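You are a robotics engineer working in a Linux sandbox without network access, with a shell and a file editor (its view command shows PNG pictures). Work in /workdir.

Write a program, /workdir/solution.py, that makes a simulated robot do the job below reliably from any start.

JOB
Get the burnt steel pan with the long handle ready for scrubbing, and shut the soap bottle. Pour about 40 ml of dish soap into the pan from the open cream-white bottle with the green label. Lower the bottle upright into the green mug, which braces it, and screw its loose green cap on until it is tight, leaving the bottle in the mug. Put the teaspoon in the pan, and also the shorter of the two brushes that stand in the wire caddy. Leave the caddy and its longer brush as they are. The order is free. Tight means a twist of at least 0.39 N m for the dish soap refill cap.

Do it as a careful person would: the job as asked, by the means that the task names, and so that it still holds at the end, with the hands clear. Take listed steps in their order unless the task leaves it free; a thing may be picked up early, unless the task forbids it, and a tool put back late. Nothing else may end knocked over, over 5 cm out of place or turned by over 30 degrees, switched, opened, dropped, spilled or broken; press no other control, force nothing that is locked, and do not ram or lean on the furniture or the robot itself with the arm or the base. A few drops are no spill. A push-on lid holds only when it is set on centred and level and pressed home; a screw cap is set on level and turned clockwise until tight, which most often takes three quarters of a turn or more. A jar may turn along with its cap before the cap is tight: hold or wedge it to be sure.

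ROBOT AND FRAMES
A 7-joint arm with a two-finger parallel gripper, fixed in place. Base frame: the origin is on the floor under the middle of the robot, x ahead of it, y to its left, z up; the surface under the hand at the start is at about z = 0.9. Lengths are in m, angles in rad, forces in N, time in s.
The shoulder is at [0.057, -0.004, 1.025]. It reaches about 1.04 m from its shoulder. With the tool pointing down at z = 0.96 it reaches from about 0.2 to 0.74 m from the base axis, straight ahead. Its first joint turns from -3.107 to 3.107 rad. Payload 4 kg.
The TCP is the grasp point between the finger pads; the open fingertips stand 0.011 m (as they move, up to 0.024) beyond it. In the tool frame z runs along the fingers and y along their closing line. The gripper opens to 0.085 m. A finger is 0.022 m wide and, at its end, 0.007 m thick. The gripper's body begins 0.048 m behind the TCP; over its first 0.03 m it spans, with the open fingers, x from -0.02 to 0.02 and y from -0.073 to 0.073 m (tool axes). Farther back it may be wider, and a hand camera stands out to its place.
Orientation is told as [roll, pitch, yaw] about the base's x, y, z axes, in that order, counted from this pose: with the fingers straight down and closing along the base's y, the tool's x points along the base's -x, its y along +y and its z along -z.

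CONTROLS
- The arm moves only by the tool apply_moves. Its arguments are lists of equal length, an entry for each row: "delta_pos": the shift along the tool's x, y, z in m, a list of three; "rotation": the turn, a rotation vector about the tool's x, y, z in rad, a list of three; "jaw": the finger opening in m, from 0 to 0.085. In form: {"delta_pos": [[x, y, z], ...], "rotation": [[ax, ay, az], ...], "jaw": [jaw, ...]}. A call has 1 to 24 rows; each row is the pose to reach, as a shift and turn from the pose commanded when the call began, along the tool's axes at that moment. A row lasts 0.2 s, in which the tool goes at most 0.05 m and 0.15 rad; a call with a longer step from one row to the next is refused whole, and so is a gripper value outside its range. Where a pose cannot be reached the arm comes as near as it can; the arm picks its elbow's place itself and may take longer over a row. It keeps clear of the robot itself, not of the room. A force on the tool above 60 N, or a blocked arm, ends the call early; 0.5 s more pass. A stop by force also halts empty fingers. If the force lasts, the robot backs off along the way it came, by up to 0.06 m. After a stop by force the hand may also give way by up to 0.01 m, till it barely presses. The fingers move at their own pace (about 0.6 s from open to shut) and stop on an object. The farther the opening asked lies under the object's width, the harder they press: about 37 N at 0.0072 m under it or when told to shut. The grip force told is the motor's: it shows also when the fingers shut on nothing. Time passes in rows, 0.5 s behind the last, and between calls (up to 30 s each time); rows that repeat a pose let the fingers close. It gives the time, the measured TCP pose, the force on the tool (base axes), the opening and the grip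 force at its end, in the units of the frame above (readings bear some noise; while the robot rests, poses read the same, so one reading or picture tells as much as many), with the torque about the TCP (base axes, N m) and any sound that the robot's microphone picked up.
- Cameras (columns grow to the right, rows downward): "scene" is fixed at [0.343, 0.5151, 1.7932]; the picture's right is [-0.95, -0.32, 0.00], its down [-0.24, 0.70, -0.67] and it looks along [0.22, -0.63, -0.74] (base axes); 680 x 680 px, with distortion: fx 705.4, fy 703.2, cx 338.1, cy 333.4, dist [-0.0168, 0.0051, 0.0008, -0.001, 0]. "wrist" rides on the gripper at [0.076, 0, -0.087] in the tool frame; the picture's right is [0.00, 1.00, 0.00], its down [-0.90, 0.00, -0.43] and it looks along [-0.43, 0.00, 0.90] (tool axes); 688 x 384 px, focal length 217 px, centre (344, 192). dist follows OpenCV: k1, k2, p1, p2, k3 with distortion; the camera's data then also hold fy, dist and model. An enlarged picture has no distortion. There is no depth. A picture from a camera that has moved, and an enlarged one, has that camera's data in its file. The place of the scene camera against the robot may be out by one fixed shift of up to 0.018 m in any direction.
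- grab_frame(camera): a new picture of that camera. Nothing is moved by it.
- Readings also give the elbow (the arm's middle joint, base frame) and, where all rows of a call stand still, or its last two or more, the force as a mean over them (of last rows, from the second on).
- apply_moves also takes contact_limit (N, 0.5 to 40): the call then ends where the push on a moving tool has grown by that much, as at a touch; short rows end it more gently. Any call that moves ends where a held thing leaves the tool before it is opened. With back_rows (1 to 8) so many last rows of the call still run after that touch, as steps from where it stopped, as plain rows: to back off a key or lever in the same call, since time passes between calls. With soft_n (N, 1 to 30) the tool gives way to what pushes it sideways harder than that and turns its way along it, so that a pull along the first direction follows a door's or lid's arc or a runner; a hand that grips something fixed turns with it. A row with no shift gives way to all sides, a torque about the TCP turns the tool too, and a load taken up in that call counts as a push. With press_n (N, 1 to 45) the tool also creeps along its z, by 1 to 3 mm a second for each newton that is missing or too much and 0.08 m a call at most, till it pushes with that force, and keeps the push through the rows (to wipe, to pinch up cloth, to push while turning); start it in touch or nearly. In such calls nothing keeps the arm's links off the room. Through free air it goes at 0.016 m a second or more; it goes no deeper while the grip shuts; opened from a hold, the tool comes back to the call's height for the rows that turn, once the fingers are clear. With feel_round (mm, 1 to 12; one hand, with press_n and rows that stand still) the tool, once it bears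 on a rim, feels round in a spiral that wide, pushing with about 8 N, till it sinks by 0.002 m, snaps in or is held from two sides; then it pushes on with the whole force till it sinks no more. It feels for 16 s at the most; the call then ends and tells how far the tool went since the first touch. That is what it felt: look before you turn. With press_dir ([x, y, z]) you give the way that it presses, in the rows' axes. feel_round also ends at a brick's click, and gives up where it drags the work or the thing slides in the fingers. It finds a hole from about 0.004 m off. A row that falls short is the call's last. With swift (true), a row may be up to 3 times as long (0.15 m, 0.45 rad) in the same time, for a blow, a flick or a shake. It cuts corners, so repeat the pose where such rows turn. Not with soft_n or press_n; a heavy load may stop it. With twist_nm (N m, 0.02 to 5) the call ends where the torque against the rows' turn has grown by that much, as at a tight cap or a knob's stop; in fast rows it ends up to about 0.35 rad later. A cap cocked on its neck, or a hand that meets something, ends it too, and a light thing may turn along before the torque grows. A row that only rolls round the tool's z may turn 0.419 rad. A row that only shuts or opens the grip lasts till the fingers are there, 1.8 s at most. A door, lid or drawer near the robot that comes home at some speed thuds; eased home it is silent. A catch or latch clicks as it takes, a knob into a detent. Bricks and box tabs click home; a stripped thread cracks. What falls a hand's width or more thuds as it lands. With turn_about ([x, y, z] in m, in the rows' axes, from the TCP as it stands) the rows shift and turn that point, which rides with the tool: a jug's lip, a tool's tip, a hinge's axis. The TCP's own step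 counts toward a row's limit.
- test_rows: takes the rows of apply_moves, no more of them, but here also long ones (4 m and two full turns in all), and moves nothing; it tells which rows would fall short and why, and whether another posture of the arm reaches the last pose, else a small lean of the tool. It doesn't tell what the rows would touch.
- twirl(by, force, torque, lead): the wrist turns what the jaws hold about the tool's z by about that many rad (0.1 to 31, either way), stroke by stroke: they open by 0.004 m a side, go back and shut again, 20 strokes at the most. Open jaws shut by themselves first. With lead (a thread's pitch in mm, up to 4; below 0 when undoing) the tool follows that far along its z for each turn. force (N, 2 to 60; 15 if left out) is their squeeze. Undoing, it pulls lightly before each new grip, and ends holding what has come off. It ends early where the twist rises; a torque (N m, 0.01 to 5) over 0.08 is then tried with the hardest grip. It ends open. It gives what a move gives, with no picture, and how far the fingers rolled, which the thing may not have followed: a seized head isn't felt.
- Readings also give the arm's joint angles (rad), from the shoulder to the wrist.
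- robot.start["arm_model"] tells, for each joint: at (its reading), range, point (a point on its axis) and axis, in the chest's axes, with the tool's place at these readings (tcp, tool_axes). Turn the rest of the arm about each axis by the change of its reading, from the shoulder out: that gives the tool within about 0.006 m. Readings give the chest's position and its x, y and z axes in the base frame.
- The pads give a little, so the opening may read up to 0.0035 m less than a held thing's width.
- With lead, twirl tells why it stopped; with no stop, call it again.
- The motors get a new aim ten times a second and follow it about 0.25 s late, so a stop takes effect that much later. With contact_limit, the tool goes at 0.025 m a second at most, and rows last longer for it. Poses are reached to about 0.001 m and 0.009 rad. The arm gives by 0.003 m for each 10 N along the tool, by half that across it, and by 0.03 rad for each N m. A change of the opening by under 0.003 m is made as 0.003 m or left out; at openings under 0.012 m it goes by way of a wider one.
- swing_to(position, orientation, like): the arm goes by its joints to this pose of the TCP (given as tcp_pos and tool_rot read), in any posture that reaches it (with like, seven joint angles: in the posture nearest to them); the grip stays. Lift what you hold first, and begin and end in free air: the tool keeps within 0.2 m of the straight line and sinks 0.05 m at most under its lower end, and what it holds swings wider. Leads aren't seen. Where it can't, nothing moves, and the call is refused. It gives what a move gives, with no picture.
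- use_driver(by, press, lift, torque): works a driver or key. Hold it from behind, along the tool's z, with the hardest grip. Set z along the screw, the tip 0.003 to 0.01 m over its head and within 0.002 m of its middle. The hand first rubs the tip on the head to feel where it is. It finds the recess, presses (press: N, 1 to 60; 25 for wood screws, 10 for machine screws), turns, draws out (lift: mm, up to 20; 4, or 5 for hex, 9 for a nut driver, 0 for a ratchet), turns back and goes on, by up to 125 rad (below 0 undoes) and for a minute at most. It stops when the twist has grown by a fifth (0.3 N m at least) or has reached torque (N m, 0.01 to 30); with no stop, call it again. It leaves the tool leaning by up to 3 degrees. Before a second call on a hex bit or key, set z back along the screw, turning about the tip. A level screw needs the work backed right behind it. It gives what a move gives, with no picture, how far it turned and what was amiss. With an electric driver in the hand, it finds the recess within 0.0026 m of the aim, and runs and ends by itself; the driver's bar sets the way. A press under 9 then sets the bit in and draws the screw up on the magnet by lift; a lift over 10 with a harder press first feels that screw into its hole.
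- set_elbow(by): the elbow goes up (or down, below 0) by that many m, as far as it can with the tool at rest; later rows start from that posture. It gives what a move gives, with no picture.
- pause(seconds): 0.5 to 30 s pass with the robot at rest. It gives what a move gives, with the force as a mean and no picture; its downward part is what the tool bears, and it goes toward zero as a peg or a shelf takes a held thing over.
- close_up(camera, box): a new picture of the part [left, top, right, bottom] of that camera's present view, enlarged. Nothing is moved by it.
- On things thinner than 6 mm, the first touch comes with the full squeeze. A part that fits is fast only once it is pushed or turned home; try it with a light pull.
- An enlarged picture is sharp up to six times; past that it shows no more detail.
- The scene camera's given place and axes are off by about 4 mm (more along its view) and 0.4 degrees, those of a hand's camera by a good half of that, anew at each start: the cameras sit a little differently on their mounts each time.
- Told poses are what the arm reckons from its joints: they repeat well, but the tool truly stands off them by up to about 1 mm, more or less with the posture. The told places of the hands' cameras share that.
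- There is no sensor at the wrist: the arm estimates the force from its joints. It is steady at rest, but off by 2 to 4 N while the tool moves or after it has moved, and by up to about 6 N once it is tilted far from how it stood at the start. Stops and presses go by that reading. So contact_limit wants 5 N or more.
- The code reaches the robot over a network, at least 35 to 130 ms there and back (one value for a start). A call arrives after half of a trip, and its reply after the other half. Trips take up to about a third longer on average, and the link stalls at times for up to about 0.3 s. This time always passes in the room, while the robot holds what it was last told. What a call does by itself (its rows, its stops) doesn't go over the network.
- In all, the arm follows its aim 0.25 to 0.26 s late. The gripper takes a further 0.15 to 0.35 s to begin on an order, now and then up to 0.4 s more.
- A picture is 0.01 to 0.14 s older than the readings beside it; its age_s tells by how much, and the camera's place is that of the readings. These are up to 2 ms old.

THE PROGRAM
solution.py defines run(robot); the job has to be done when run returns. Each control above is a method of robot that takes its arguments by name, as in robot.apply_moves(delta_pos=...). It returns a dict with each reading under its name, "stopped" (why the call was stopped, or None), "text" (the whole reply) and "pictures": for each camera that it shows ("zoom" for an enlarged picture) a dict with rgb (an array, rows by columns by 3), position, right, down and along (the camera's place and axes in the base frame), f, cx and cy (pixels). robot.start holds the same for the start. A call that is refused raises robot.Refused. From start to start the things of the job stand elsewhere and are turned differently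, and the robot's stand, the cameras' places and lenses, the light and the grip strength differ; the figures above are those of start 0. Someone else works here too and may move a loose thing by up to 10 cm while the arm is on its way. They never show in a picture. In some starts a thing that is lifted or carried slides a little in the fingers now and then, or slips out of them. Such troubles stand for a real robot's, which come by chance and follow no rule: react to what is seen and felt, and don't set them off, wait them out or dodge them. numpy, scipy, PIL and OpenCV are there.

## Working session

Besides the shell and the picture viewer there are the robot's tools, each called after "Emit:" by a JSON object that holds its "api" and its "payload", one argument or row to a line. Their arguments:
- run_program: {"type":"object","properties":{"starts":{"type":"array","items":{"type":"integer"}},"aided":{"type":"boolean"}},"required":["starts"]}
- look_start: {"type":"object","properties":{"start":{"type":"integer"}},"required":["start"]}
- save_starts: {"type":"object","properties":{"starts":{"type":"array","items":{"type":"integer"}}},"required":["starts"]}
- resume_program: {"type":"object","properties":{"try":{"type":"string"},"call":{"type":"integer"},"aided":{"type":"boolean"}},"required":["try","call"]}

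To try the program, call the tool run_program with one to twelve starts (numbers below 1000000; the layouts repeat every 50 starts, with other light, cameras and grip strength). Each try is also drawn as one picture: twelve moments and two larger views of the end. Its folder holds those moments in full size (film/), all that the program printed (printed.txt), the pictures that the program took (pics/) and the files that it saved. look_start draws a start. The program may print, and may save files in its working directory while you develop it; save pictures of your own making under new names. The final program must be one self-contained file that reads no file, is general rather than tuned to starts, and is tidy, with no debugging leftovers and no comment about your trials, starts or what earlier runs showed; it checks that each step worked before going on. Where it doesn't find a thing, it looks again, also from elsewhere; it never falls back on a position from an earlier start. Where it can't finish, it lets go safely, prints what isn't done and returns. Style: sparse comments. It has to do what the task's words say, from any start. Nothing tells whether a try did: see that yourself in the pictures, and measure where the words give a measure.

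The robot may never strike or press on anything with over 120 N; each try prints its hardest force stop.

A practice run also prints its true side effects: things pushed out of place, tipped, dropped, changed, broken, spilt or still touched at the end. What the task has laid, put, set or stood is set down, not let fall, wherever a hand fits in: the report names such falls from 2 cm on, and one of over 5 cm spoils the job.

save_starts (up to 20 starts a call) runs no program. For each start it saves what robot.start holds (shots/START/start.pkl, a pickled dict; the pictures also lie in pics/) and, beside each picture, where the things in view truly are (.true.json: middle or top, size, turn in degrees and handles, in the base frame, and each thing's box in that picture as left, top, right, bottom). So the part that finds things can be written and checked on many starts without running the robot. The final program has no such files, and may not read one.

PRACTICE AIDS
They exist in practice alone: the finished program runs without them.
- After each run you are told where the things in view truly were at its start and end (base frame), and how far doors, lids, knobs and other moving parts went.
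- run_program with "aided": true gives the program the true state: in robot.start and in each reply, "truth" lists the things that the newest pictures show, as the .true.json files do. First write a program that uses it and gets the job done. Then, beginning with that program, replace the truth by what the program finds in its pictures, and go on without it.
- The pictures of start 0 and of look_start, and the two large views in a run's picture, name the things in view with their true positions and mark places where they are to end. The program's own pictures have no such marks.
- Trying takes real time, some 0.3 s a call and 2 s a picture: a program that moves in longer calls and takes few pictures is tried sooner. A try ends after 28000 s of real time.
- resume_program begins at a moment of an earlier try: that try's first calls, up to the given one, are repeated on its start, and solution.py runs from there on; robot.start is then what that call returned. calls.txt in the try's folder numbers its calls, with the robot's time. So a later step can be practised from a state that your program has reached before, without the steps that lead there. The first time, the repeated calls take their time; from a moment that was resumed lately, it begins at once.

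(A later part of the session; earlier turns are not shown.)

Emit:
{"api": "run_program", "payload": {
  "starts": [571,567,560,572,573,574,575,576,577,578],
  "aided": true
}}

```text
start 571: the program ran to its end; ended at 404 s after 252 calls; force stops 0; side effects: none; picture: runs/045_start571/film.png
truly, at the start (base frame, m): dish soap refill bottle middle [0.587, -0.08, 0.995], turned 134.0 degrees; burnt milk pan middle [0.776, -0.163, 0.949], turned 109.0 degrees; used mug middle [0.219, -0.243, 0.947], turned -101.0 degrees; used teaspoon middle [0.511, -0.196, 0.907], turned -178.0 degrees; coconut fibre pot brush middle [0.763, 0.185, 1.004], turned 130.0 degrees; dish soap refill cap middle [0.48, -0.1, 0.909], turned -90.0 degrees; tap spout middle [0.673, 0.368, 1.193], turned to 0.0 degrees (shut 0.0, open 55.0); soap pump middle [0.791, 0.076, 1.051], slid to -0.0 (shut 0.0, open 0.011)
truly, at the end (base frame, m): dish soap refill bottle middle [0.222, -0.22, 1.002], turned 39.0 degrees; burnt milk pan middle [0.776, -0.163, 0.949], turned 109.0 degrees; used mug middle [0.215, -0.237, 0.947], turned -114.0 degrees; used teaspoon middle [0.8, -0.259, 0.944], turned 162.0 degrees; coconut fibre pot brush middle [0.811, -0.23, 0.957], turned 113.0 degrees; soap pump middle [0.791, 0.077, 1.051], slid to -0.0 (shut 0.0, open 0.011); pump collar middle [0.798, 0.077, 0.985], turned -91.0 degrees; soap dispenser middle [0.798, 0.077, 0.98], turned -91.0 degrees; greasy dinner plate middle [0.575, -0.47, 0.912], turned -90.0 degrees; used teacup middle [0.8, -0.565, 0.931], turned -60.0 degrees; wire hanging clip middle [0.747, 0.117, 0.935], turned -90.0 degrees; clip jaw middle [0.723, 0.117, 0.924], turned to -0.0 degrees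 (shut -20.0, open 24.0); wire sink caddy middle [0.805, 0.134, 0.958], turned -90.0 degrees; wooden dish brush middle [0.81, 0.191, 1.03], turned 145.0 degrees
truly, parts that move: tap spout turns from 0 (shut) to 55 (open) degrees: 0 at the start, 0 to 0 on the way, 0 at the end; soap pump slides from 0 (shut) to 11 (open) mm: -0 at the start, -0 to -0 on the way, -0 at the end; cutlery unit drawer slides from 0 (shut) to 565 (open) mm: 0 at the start, 0 to 0 on the way, 0 at the end; clip jaw turns from -20 (shut) to 24 (open) degrees: -0 at the start, -0 to -0 on the way, -0 at the end; tap lever turns from 0 (shut) to 18 (open) degrees: 0 at the start, 0 to 0 on the way, 0 at the end; tap heat hub turns from 0 (shut) to 70 (open) degrees: -0 at the start, -0 to -0 on the way, -0 at the end
standing 295.1 0.0
dose -1 106 3.5 34 293.2 250.0 True
hollow 0.3 None
cap on [-0.1  0.1 -9.4] [ 0.4  0.  26.3]
twists 0.19 0 0.0
twists 0.2 6 0.56
Soap poured: 40 ml. Twist on the cap: 0.56 N m.

start 567: the program ran to its end; ended at 484 s after 307 calls; force stops 0; side effects: none; picture: runs/045_start567/film.png
truly, at the start (base frame, m): dish soap refill bottle middle [0.631, -0.135, 0.995], turned -22.0 degrees; burnt milk pan middle [0.809, -0.237, 0.949], turned -83.0 degrees; used mug middle [0.378, -0.086, 0.947], turned 166.0 degrees; used teaspoon middle [0.548, -0.263, 0.907], turned -22.0 degrees; coconut fibre pot brush middle [0.763, 0.185, 1.004], turned 130.0 degrees; dish soap refill cap middle [0.48, -0.1, 0.909], turned -90.0 degrees; tap spout middle [0.673, 0.368, 1.193], turned to 0.0 degrees (shut 0.0, open 55.0)
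truly, at the end (base frame, m): dish soap refill bottle middle [0.397, -0.088, 1.002], turned -74.0 degrees; burnt milk pan middle [0.808, -0.235, 0.949], turned -82.0 degrees; used mug middle [0.38, -0.083, 0.947], turned 160.0 degrees; used teaspoon middle [0.798, -0.177, 0.942], turned -25.0 degrees; coconut fibre pot brush middle [0.814, -0.156, 0.957], turned 124.0 degrees; soap pump middle [0.791, 0.078, 1.051], slid to -0.0 (shut 0.0, open 0.011); pump collar middle [0.798, 0.077, 0.985], turned -91.0 degrees; soap dispenser middle [0.798, 0.077, 0.98], turned -91.0 degrees; wooden dish brush middle [0.809, 0.192, 1.03], turned 145.0 degrees; wire hanging clip middle [0.746, 0.118, 0.935], turned -90.0 degrees; clip jaw middle [0.722, 0.117, 0.924], turned to -0.0 degrees (shut -20.0, open 24.0); wire sink caddy middle [0.804, 0.135, 0.958], turned -90.0 degrees; dish soap refill cap middle [0.397, -0.088, 1.092], turned -44.0 degrees; striped knitted scrubber middle [0.729, 0.12, 0.86], its own corners [[0.726, 0.164, 0.813], [0.728, 0.088, 0.805], [0.735, 0.078, 0.906], [0.727, 0.152, 0.914]], 13% lying open; wooden chopping board middle [0.881, 0.26, 1.093], turned -90.0 degrees
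truly, parts that move: tap spout turns from 0 (shut) to 55 (open) degrees: 0 at the start, 0 to 0 on the way, 0 at the end; soap pump slides from 0 (shut) to 11 (open) mm: -0 at the start, -0 to -0 on the way, -0 at the end; clip jaw turns from -20 (shut) to 24 (open) degrees: -0 at the start, -0 to -0 on the way, -0 at the end; tap lever turns from 0 (shut) to 18 (open) degrees: 0 at the start, 0 to 0 on the way, 0 at the end; tap heat hub turns from 0 (shut) to 70 (open) degrees: -0 at the start, -0 to -0 on the way, -0 at the end
standing 297.7 0.0
dose 1 101 4.1 34 295.8 270.4 True
dose 1 67 4.3 13 271.0 255.1 False
The soap step was broken off: the dose is not measured out.
standing 257.0 40.7
hollow 0.29 None
JUMP 131 cap/set_cap/lift cap [0.48, -0.1, 0.909] [0.493, -0.115, 0.956] 0
cap on [-0.7 -2.1 -2.7] [-0.5  0.  26.1]
cap on [ -1.   -0.3 -10.2] [ 2.1  0.  21.9]
twists -0.09 0 0.0
twists -0.05 6 0.62
Soap poured: 41 ml. Twist on the cap: 0.62 N m.

start 560: the program ran to its end; ended at 431 s after 250 calls; force stops 0; side effects: none; picture: runs/045_start560/film.png
truly, at the start (base frame, m): dish soap refill bottle middle [0.631, -0.102, 0.995], turned -65.0 degrees; burnt milk pan middle [0.763, -0.125, 0.949], turned 90.0 degrees; used mug middle [0.248, -0.448, 0.947], turned 151.0 degrees; used teaspoon middle [0.456, -0.179, 0.907], turned 31.0 degrees; coconut fibre pot brush middle [0.763, 0.185, 1.004], turned 130.0 degrees; dish soap refill cap middle [0.48, -0.1, 0.909], turned -90.0 degrees; tap spout middle [0.673, 0.368, 1.193], turned to 0.0 degrees (shut 0.0, open 55.0)
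truly, at the end (base frame, m): dish soap refill bottle middle [0.264, -0.459, 1.002], turned 175.0 degrees; burnt milk pan middle [0.763, -0.125, 0.949], turned 90.0 degrees; used mug middle [0.249, -0.449, 0.947], turned 145.0 degrees; used teaspoon middle [0.768, -0.226, 0.946], turned 164.0 degrees; coconut fibre pot brush middle [0.773, -0.196, 0.957], turned 114.0 degrees; soap pump middle [0.791, 0.078, 1.051], slid to -0.0 (shut 0.0, open 0.011); pump collar middle [0.798, 0.077, 0.985], turned -91.0 degrees; soap dispenser middle [0.798, 0.077, 0.98], turned -91.0 degrees; wire hanging clip middle [0.747, 0.118, 0.935], turned -90.0 degrees; clip jaw middle [0.722, 0.117, 0.924], turned to -0.0 degrees (shut -20.0, open 24.0); greasy dinner plate middle [0.575, -0.47, 0.912], turned -90.0 degrees; wire sink caddy middle [0.805, 0.135, 0.958], turned -90.0 degrees; wooden dish brush middle [0.81, 0.192, 1.03], turned 145.0 degrees; striped knitted scrubber middle [0.729, 0.12, 0.86], its own corners [[0.726, 0.163, 0.813], [0.728, 0.088, 0.805], [0.735, 0.077, 0.906], [0.727, 0.152, 0.914]], 14% lying open; used teacup middle [0.8, -0.565, 0.931], turned -60.0 degrees
truly, parts that move: tap spout turns from 0 (shut) to 55 (open) degrees: 0 at the start, 0 to 0 on the way, 0 at the end; soap pump slides from 0 (shut) to 11 (open) mm: -0 at the start, -0 to -0 on the way, -0 at the end; cutlery unit drawer slides from 0 (shut) to 565 (open) mm: 0 at the start, 0 to 0 on the way, 0 at the end; clip jaw turns from -20 (shut) to 24 (open) degrees: -0 at the start, -0 to -0 on the way, -0 at the end; tap lever turns from 0 (shut) to 18 (open) degrees: 0 at the start, 0 to 0 on the way, 0 at the end; tap heat hub turns from 0 (shut) to 70 (open) degrees: -0 at the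 start, -0 to -0 on the way, -0 at the end
standing 294.5 0.0
dose -1 100 4.3 34 295.1 262.7 True
dose -1 53 4.3 8 262.1 253.8 True
hollow 0.31 None
cap on [  0.5   0.9 -11.8] [ 1.7  0.  25.9]
twists -0.06 0 0.0
twists -0.04 6 0.44
Soap poured: 38 ml. Twist on the cap: 0.44 N m.

start 572: the program ran to its end; ended at 517 s after 308 calls; force stops 0; side effects: none; picture: runs/045_start572/film.png
truly, at the start (base frame, m): dish soap refill bottle middle [0.636, -0.03, 0.995], turned -46.0 degrees; burnt milk pan middle [0.821, -0.102, 0.949], turned -83.0 degrees; used mug middle [0.278, -0.052, 0.947], turned -155.0 degrees; used teaspoon middle [0.562, -0.2, 0.907], turned 45.0 degrees; coconut fibre pot brush middle [0.763, 0.235, 1.004], turned 130.0 degrees; dish soap refill cap middle [0.48, -0.05, 0.909], turned -90.0 degrees
truly, at the end (base frame, m): dish soap refill bottle middle [0.296, -0.042, 1.002], turned -106.0 degrees; burnt milk pan middle [0.821, -0.103, 0.949], turned -83.0 degrees; used mug middle [0.279, -0.047, 0.947], turned -164.0 degrees; used teaspoon middle [0.828, -0.048, 0.945], turned -179.0 degrees; coconut fibre pot brush middle [0.824, -0.019, 0.958], turned 154.0 degrees; soap pump middle [0.791, 0.127, 1.051], slid to -0.0 (shut 0.0, open 0.011); pump collar middle [0.798, 0.127, 0.985], turned -91.0 degrees; soap dispenser middle [0.798, 0.127, 0.98], turned -91.0 degrees; wooden dish brush middle [0.81, 0.241, 1.03], turned 145.0 degrees; wire hanging clip middle [0.747, 0.167, 0.935], turned -90.0 degrees; wire sink caddy middle [0.805, 0.184, 0.958], turned -90.0 degrees; clip jaw middle [0.723, 0.166, 0.924], turned to -0.0 degrees (shut -20.0, open 24.0); wooden chopping board middle [0.881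, 0.31, 1.093], turned -90.0 degrees; striped knitted scrubber middle [0.729, 0.17, 0.86], its own corners [[0.726, 0.213, 0.813], [0.728, 0.138, 0.805], [0.735, 0.127, 0.906], [0.727, 0.201, 0.915]], 14% lying open; tap lever middle [0.782, 0.33, 1.033], turned to 0.0 degrees (shut 0.0, open 18.0); tap heat hub middle [0.77, 0.355, 0.997], turned to -0.0 degrees (shut 0.0, open 70.0)
truly, parts that move: tap spout turns from 0 (shut) to 55 (open) degrees: 0 at the start, 0 to 0 on the way, 0 at the end; soap pump slides from 0 (shut) to 11 (open) mm: -0 at the start, -0 to -0 on the way, -0 at the end; cutlery unit drawer slides from 0 (shut) to 565 (open) mm: 0 at the start, 0 to 0 on the way, 0 at the end; clip jaw turns from -20 (shut) to 24 (open) degrees: -0 at the start, -0 to -0 on the way, -0 at the end; tap lever turns from 0 (shut) to 18 (open) degrees: 0 at the start, 0 to 0 on the way, 0 at the end; tap heat hub turns from 0 (shut) to 70 (open) degrees: -0 at the start, -0 to -0 on the way, -0 at the end
standing 297.7 0.0
dose 1 99 4.5 34 295.8 262.1 True
dose 1 50 4.3 7 260.8 250.0 False
The soap step was broken off: the dose is not measured out.
standing 261.5 36.2
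dose 1 30 4.7 2 252.6 248.1 True
hollow 0.32 None
cap on [-0.7 -0.1 -9.7] [-0.8 -0.  27.1]
twists 0.22 0 0.0
twists 0.12 6 0.58
Soap poured: 40 ml. Twist on the cap: 0.58 N m.

start 573: the program ran to its end; ended at 456 s after 301 calls; force stops 0; side effects: none; picture: runs/045_start573/film.png
truly, at the start (base frame, m): dish soap refill bottle middle [0.569, -0.123, 0.995], turned -95.0 degrees; burnt milk pan middle [0.763, -0.175, 0.949], turned 90.0 degrees; used mug middle [0.269, -0.226, 0.947], turned -104.0 degrees; used teaspoon middle [0.598, -0.298, 0.907], turned -128.0 degrees; coconut fibre pot brush middle [0.763, 0.135, 1.004], turned 130.0 degrees; dish soap refill cap middle [0.48, -0.15, 0.909], turned -90.0 degrees
truly, at the end (base frame, m): dish soap refill bottle middle [0.273, -0.207, 1.002], turned 167.0 degrees; burnt milk pan middle [0.763, -0.175, 0.949], turned 90.0 degrees; used mug middle [0.267, -0.224, 0.947], turned -112.0 degrees; used teaspoon middle [0.759, -0.263, 0.941], turned 162.0 degrees; coconut fibre pot brush middle [0.775, -0.243, 0.959], turned 103.0 degrees; soap pump middle [0.791, 0.028, 1.051], slid to -0.0 (shut 0.0, open 0.011); pump collar middle [0.798, 0.028, 0.985], turned -91.0 degrees; soap dispenser middle [0.798, 0.028, 0.98], turned -91.0 degrees; wire hanging clip middle [0.747, 0.068, 0.935], turned -90.0 degrees; clip jaw middle [0.723, 0.067, 0.924], turned to -0.0 degrees (shut -20.0, open 24.0); wire sink caddy middle [0.805, 0.085, 0.958], turned -90.0 degrees; greasy dinner plate middle [0.575, -0.52, 0.912], turned -90.0 degrees; wooden dish brush middle [0.81, 0.142, 1.03], turned 145.0 degrees; striped knitted scrubber middle [0.729, 0.071, 0.86], its own corners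 [[0.726, 0.114, 0.813], [0.728, 0.038, 0.805], [0.735, 0.028, 0.906], [0.727, 0.102, 0.914]], 13% lying open; used teacup middle [0.8, -0.615, 0.931], turned -60.0 degrees; dish soap refill cap middle [0.273, -0.207, 1.092], turned -117.0 degrees
truly, parts that move: tap spout turns from 0 (shut) to 55 (open) degrees: 0 at the start, 0 to 0 on the way, 0 at the end; soap pump slides from 0 (shut) to 11 (open) mm: -0 at the start, -0 to -0 on the way, -0 at the end; cutlery unit drawer slides from 0 (shut) to 565 (open) mm: 0 at the start, 0 to 0 on the way, 0 at the end; clip jaw turns from -20 (shut) to 24 (open) degrees: -0 at the start, -0 to -0 on the way, -0 at the end; tap lever turns from 0 (shut) to 18 (open) degrees: 0 at the start, 0 to 0 on the way, 0 at the end; tap heat hub turns from 0 (shut) to 70 (open) degrees: -0 at the start, -0 to -0 on the way, -0 at the end
standing 298.9 0.0
dose -1 100 4.5 35 298.9 275.4 True
dose -1 73 3.7 15 276.1 260.8 True
dose -1 35 4.5 3 260.8 257.6 True
hollow 0.23 None
cap on [-0.4  0.7 -9.5] [ 0.5  0.  26.3]
twists 0.04 0 0.0
twists 0.06 6 0.51
Soap poured: 39 ml. Twist on the cap: 0.51 N m.

start 574: the program ran to its end; ended at 500 s after 315 calls; force stops 0; side effects: none; picture: runs/045_start574/film.png
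truly, at the start (base frame, m): dish soap refill bottle middle [0.576, -0.082, 0.995], turned 20.0 degrees; burnt milk pan middle [0.763, -0.125, 0.949], turned 90.0 degrees; used mug middle [0.292, -0.247, 0.947], turned -129.0 degrees; used teaspoon middle [0.541, -0.223, 0.907], turned -13.0 degrees; coconut fibre pot brush middle [0.763, 0.185, 1.004], turned 130.0 degrees; dish soap refill cap middle [0.48, -0.1, 0.909], turned -90.0 degrees
truly, at the end (base frame, m): dish soap refill bottle middle [0.302, -0.233, 1.002], turned -64.0 degrees; burnt milk pan middle [0.763, -0.125, 0.949], turned 90.0 degrees; used mug middle [0.291, -0.247, 0.947], turned -132.0 degrees; used teaspoon middle [0.767, -0.227, 0.946], turned 162.0 degrees; coconut fibre pot brush middle [0.773, -0.197, 0.957], turned 116.0 degrees; soap pump middle [0.791, 0.078, 1.051], slid to -0.0 (shut 0.0, open 0.011); pump collar middle [0.798, 0.077, 0.985], turned -91.0 degrees; soap dispenser middle [0.798, 0.077, 0.98], turned -91.0 degrees; wire hanging clip middle [0.747, 0.118, 0.935], turned -90.0 degrees; clip jaw middle [0.723, 0.117, 0.924], turned to -0.0 degrees (shut -20.0, open 24.0); greasy dinner plate middle [0.575, -0.47, 0.912], turned -90.0 degrees; wire sink caddy middle [0.805, 0.135, 0.958], turned -90.0 degrees; wooden dish brush middle [0.81, 0.191, 1.03], turned 145.0 degrees; striped knitted scrubber middle [0.729, 0.12, 0.86], its own corners [[0.726, 0.163, 0.813], [0.727, 0.088, 0.805], [0.735, 0.077, 0.906], [0.727, 0.152, 0.915]], 14% lying open; dish soap refill cap middle [0.302, -0.233, 1.092], turned -96.0 degrees; used teacup middle [0.8, -0.565, 0.931], turned -60.0 degrees
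truly, parts that move: tap spout turns from 0 (shut) to 55 (open) degrees: 0 at the start, 0 to 0 on the way, 0 at the end; soap pump slides from 0 (shut) to 11 (open) mm: -0 at the start, -0 to -0 on the way, -0 at the end; clip jaw turns from -20 (shut) to 24 (open) degrees: -0 at the start, -0 to -0 on the way, -0 at the end; tap lever turns from 0 (shut) to 18 (open) degrees: 0 at the start, 0 to 0 on the way, 0 at the end; tap heat hub turns from 0 (shut) to 70 (open) degrees: -0 at the start, -0 to -0 on the way, -0 at the end
standing 297.0 0.0
dose -1 104 3.7 34 297.7 259.6 True
dose -1 42 2.9 3 255.1 257.6 True
The soap step was broken off: the dose is not measured out.
standing 258.3 38.8
hollow 0.27 None
cap on [ 0.2 -0.2 -9.7] [ 1.3 -0.  27.7]
twists 0.1 0 0.0
twists 0.05 6 0.45
Soap poured: 39 ml. Twist on the cap: 0.45 N m.

start 575: the program ran to its end; ended at 425 s after 253 calls; force stops 0; side effects: none; picture: runs/045_start575/film.png
truly, at the start (base frame, m): dish soap refill bottle middle [0.7, -0.112, 0.995], turned -22.0 degrees; burnt milk pan middle [0.856, -0.271, 0.949], turned -88.0 degrees; used mug middle [0.271, -0.281, 0.947], turned 87.0 degrees; used teaspoon middle [0.554, -0.191, 0.907], turned -8.0 degrees; coconut fibre pot brush middle [0.812, 0.185, 1.004], turned 130.0 degrees
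truly, at the end (base frame, m): dish soap refill bottle middle [0.27, -0.298, 1.002], turned -128.0 degrees; burnt milk pan middle [0.856, -0.271, 0.949], turned -88.0 degrees; used mug middle [0.273, -0.281, 0.947], turned 82.0 degrees; used teaspoon middle [0.872, -0.216, 0.945], turned 178.0 degrees; coconut fibre pot brush middle [0.87, -0.187, 0.961], turned 109.0 degrees; soap pump middle [0.841, 0.077, 1.051], slid to -0.0 (shut 0.0, open 0.011); pump collar middle [0.848, 0.077, 0.985], turned -91.0 degrees; soap dispenser middle [0.848, 0.077, 0.98], turned -91.0 degrees; wire hanging clip middle [0.797, 0.117, 0.935], turned -90.0 degrees; clip jaw middle [0.772, 0.116, 0.924], turned to -0.0 degrees (shut -20.0, open 24.0); wooden dish brush middle [0.86, 0.191, 1.03], turned 146.0 degrees; wire sink caddy middle [0.855, 0.134, 0.958], turned -90.0 degrees; greasy dinner plate middle [0.625, -0.47, 0.912], turned -90.0 degrees; striped knitted scrubber middle [0.779, 0.12, 0.86], its own corners [[0.776, 0.163, 0.813], [0.778, 0.088, 0.805], [0.785, 0.077, 0.906], [0.777, 0.151, 0.914]], 13% lying open
truly, parts that move: tap spout turns from 0 (shut) to 55 (open) degrees: 0 at the start, 0 to 0 on the way, 0 at the end; cutlery unit drawer slides from 0 (shut) to 565 (open) mm: 0 at the start, 0 to 0 on the way, 0 at the end; soap pump slides from 0 (shut) to 11 (open) mm: -0 at the start, -0 to -0 on the way, -0 at the end; clip jaw turns from -20 (shut) to 24 (open) degrees: -0 at the start, -0 to -0 on the way, -0 at the end; tap lever turns from 0 (shut) to 18 (open) degrees: 0 at the start, 0 to 0 on the way, 0 at the end; tap heat hub turns from 0 (shut) to 70 (open) degrees: -0 at the start, -0 to -0 on the way, -0 at the end
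standing 294.5 0.0
dose -1 106 3.5 35 294.5 262.7 True
dose -1 58 3.5 8 264.6 255.7 True
hollow 0.29 None
cap on [-0.3 -0.  -9.7] [-0.1  0.  26.7]
twists -0.02 0 0.0
twists -0.02 6 0.49
Soap poured: 38 ml. Twist on the cap: 0.49 N m.

start 576: the program ran to its end; ended at 421 s after 259 calls; force stops 0; side effects: none; picture: runs/045_start576/film.png
truly, at the start (base frame, m): dish soap refill bottle middle [0.589, -0.112, 0.995], turned -47.0 degrees; burnt milk pan middle [0.763, -0.125, 0.949], turned 90.0 degrees; used mug middle [0.267, -0.308, 0.947], turned -150.0 degrees; used teaspoon middle [0.551, -0.248, 0.907], turned -137.0 degrees; coconut fibre pot brush middle [0.763, 0.185, 1.004], turned 130.0 degrees; tap spout middle [0.673, 0.368, 1.193], turned to 0.0 degrees (shut 0.0, open 55.0); dish soap refill cap middle [0.48, -0.1, 0.909], turned -90.0 degrees
truly, at the end (base frame, m): dish soap refill bottle middle [0.283, -0.299, 1.002], turned -151.0 degrees; burnt milk pan middle [0.763, -0.125, 0.949], turned 90.0 degrees; used mug middle [0.267, -0.307, 0.947], turned -154.0 degrees; used teaspoon middle [0.768, -0.225, 0.945], turned 164.0 degrees; coconut fibre pot brush middle [0.773, -0.197, 0.957], turned 115.0 degrees; soap pump middle [0.791, 0.077, 1.051], slid to -0.0 (shut 0.0, open 0.011); pump collar middle [0.798, 0.077, 0.985], turned -91.0 degrees; soap dispenser middle [0.798, 0.077, 0.98], turned -91.0 degrees; wire hanging clip middle [0.747, 0.117, 0.935], turned -90.0 degrees; clip jaw middle [0.723, 0.117, 0.924], turned to -0.0 degrees (shut -20.0, open 24.0); greasy dinner plate middle [0.575, -0.47, 0.912], turned -90.0 degrees; wire sink caddy middle [0.805, 0.134, 0.958], turned -90.0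 degrees; wooden dish brush middle [0.81, 0.191, 1.03], turned 146.0 degrees; striped knitted scrubber middle [0.729, 0.12, 0.86], its own corners [[0.726, 0.163, 0.813], [0.727, 0.088, 0.805], [0.735, 0.077, 0.906], [0.728, 0.151, 0.915]], 14% lying open; used teacup middle [0.8, -0.565, 0.931], turned -60.0 degrees; dish soap refill cap middle [0.283, -0.299, 1.092], turned -122.0 degrees
truly, parts that move: tap spout turns from 0 (shut) to 55 (open) degrees: 0 at the start, 0 to 0 on the way, 0 at the end; soap pump slides from 0 (shut) to 11 (open) mm: -0 at the start, -0 to -0 on the way, -0 at the end; cutlery unit drawer slides from 0 (shut) to 565 (open) mm: 0 at the start, 0 to 0 on the way, 0 at the end; clip jaw turns from -20 (shut) to 24 (open) degrees: -0 at the start, -0 to -0 on the way, -0 at the end; tap lever turns from 0 (shut) to 18 (open) degrees: 0 at the start, 0 to 0 on the way, 0 at the end; tap heat hub turns from 0 (shut) to 70 (open) degrees: -0 at the start, -0 to -0 on the way, -0 at the end
standing 294.5 0.0
dose -1 106 3.5 34 295.1 263.4 True
dose -1 59 3.3 8 263.4 255.1 True
hollow 0.29 None
cap on [-0.1  0.9 -9.5] [ 0.4  0.  26.3]
twists 0.01 0 0.0
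twists 0.0 6 0.52
Soap poured: 37 ml. Twist on the cap: 0.52 N m.

start 577: the program ran to its end; ended at 427 s after 265 calls; force stops 0; side effects: none; picture: runs/045_start577/film.png
truly, at the start (base frame, m): dish soap refill bottle middle [0.585, -0.018, 0.995], turned 19.0 degrees; burnt milk pan middle [0.763, -0.075, 0.949], turned 90.0 degrees; used mug middle [0.246, -0.259, 0.947], turned -19.0 degrees; used teaspoon middle [0.529, -0.205, 0.907], turned -59.0 degrees; coconut fibre pot brush middle [0.763, 0.235, 1.004], turned 130.0 degrees; dish soap refill cap middle [0.48, -0.05, 0.909], turned -90.0 degrees
truly, at the end (base frame, m): dish soap refill bottle middle [0.23, -0.251, 1.002], turned -98.0 degrees; burnt milk pan middle [0.763, -0.075, 0.949], turned 90.0 degrees; used mug middle [0.245, -0.26, 0.947], turned -27.0 degrees; used teaspoon middle [0.773, -0.176, 0.947], turned 169.0 degrees; coconut fibre pot brush middle [0.774, -0.144, 0.957], turned 122.0 degrees; soap pump middle [0.79, 0.128, 1.051], slid to -0.0 (shut 0.0, open 0.011); pump collar middle [0.797, 0.127, 0.985], turned -91.0 degrees; soap dispenser middle [0.797, 0.127, 0.98], turned -91.0 degrees; wire hanging clip middle [0.746, 0.167, 0.935], turned -90.0 degrees; clip jaw middle [0.722, 0.166, 0.923], turned to -0.0 degrees (shut -20.0, open 24.0); greasy dinner plate middle [0.575, -0.42, 0.912], turned -90.0 degrees; wire sink caddy middle [0.804, 0.185, 0.958], turned -90.0 degrees; wooden dish brush middle [0.809, 0.241, 1.03], turned 146.0 degrees; striped knitted scrubber middle [0.729, 0.17, 0.859], its own corners [[0.726, 0.213, 0.813], [0.728, 0.138, 0.805], [0.735, 0.127, 0.906], [0.727, 0.201, 0.914]], 13% lying open; used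 teacup middle [0.8, -0.515, 0.931], turned -60.0 degrees
truly, parts that move: soap pump slides from 0 (shut) to 11 (open) mm: -0 at the start, -0 to -0 on the way, -0 at the end; tap spout turns from 0 (shut) to 55 (open) degrees: 0 at the start, 0 to 0 on the way, 0 at the end; cutlery unit drawer slides from 0 (shut) to 565 (open) mm: 0 at the start, 0 to 0 on the way, 0 at the end; clip jaw turns from -20 (shut) to 24 (open) degrees: -0 at the start, -0 to -0 on the way, -0 at the end; tap lever turns from 0 (shut) to 18 (open) degrees: 0 at the start, 0 to 0 on the way, 0 at the end; tap heat hub turns from 0 (shut) to 70 (open) degrees: -0 at the start, -0 to -0 on the way, -0 at the end
standing 296.4 0.0
dose -1 98 4.7 34 295.8 265.3 True
dose -1 46 4.7 6 265.9 257.0 True
hollow 0.27 None
cap on [-0.4  0.7 -9.3] [ 0.7  0.  26. ]
twists 0.15 0 0.0
twists 0.16 6 0.56
Soap poured: 37 ml. Twist on the cap: 0.56 N m.

start 578: the program ran to its end; ended at 447 s after 282 calls; force stops 0; side effects: none; picture: runs/045_start578/film.png
truly, at the start (base frame, m): dish soap refill bottle middle [0.629, -0.097, 0.995], turned -92.0 degrees; burnt milk pan middle [0.763, -0.075, 0.949], turned 90.0 degrees; used mug middle [0.309, -0.2, 0.947], turned 59.0 degrees; used teaspoon middle [0.606, -0.198, 0.907], turned 31.0 degrees; coconut fibre pot brush middle [0.763, 0.235, 1.004], turned 130.0 degrees; greasy dinner plate middle [0.575, -0.42, 0.912], turned -90.0 degrees; dish soap refill cap middle [0.48, -0.05, 0.909], turned -90.0 degrees; cutlery unit drawer middle [0.448, -0.33, 0.777], slid to 0.0 (shut 0.0, open 0.565)
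truly, at the end (base frame, m): dish soap refill bottle middle [0.299, -0.215, 1.002], turned -179.0 degrees; burnt milk pan middle [0.763, -0.075, 0.949], turned 90.0 degrees; used mug middle [0.31, -0.201, 0.947], turned 54.0 degrees; used teaspoon middle [0.766, -0.173, 0.944], turned 169.0 degrees; coconut fibre pot brush middle [0.774, -0.144, 0.957], turned 122.0 degrees; soap pump middle [0.791, 0.127, 1.051], slid to -0.0 (shut 0.0, open 0.011); pump collar middle [0.798, 0.127, 0.985], turned -91.0 degrees; soap dispenser middle [0.798, 0.127, 0.98], turned -91.0 degrees; wire hanging clip middle [0.747, 0.167, 0.935], turned -90.0 degrees; clip jaw middle [0.723, 0.166, 0.924], turned to -0.0 degrees (shut -20.0, open 24.0); greasy dinner plate middle [0.575, -0.42, 0.912], turned -90.0 degrees; wire sink caddy middle [0.805, 0.184, 0.958], turned -90.0 degrees; wooden dish brush middle [0.81, 0.241, 1.03], turned 145.0 degrees; striped knitted scrubber middle [0.729, 0.17, 0.86], its own corners [[0.726, 0.213, 0.813], [0.727, 0.138, 0.805], [0.735, 0.127, 0.906], [0.727, 0.201, 0.915]], 14% lying open; dish soap refill cap middle [0.299, -0.215, 1.092], turned -109.0 degrees; used teacup middle [0.8, -0.515, 0.931], turned -60.0 degrees
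truly, parts that move: cutlery unit drawer slides from 0 (shut) to 565 (open) mm: 0 at the start, 0 to 0 on the way, 0 at the end; tap spout turns from 0 (shut) to 55 (open) degrees: 0 at the start, 0 to 0 on the way, 0 at the end; soap pump slides from 0 (shut) to 11 (open) mm: -0 at the start, -0 to -0 on the way, -0 at the end; clip jaw turns from -20 (shut) to 24 (open) degrees: -0 at the start, -0 to -0 on the way, -0 at the end; tap lever turns from 0 (shut) to 18 (open) degrees: 0 at the start, 0 to 0 on the way, 0 at the end; tap heat hub turns from 0 (shut) to 70 (open) degrees: -0 at the start, -0 to -0 on the way, -0 at the end
standing 298.3 0.0
dose -1 102 4.1 34 299.6 270.4 True
dose -1 61 3.9 10 271.6 262.1 True
dose -1 38 3.3 3 262.7 257.6 True
hollow 0.31 None
cap on [-0.   0.1 -9.6] [ 1.2 -0.  27. ]
twists 0.03 0 0.0
twists 0.04 6 0.49
Soap poured: 41 ml. Twist on the cap: 0.49 N m.
```

```bash
cd /workdir/dev && python3 fin.py; wc -l ../solution.py; grep -n "truth\|open(\|log(\|say(" ../solution.py | head; cp ../solution.py final_046.py
```

```text
2000 lines; longest [(125, 1230), (126, 387), (126, 1136), (126, 1255), (126, 1558), (127, 691), (127, 875), (128, 1249)]
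unused local green {'lightness'}
unused local mug_green {'lightness'}
unused local tan {'lightness'}
unused local light {'over_red', 'over_blue'}
unused fn run
2000 ../solution.py
531:            red, green, blue = cv2.split(np.log(cv2.GaussianBlur(self.rgb, (0, 0), blur) / np.float32(self.grey) + 0.06))
```

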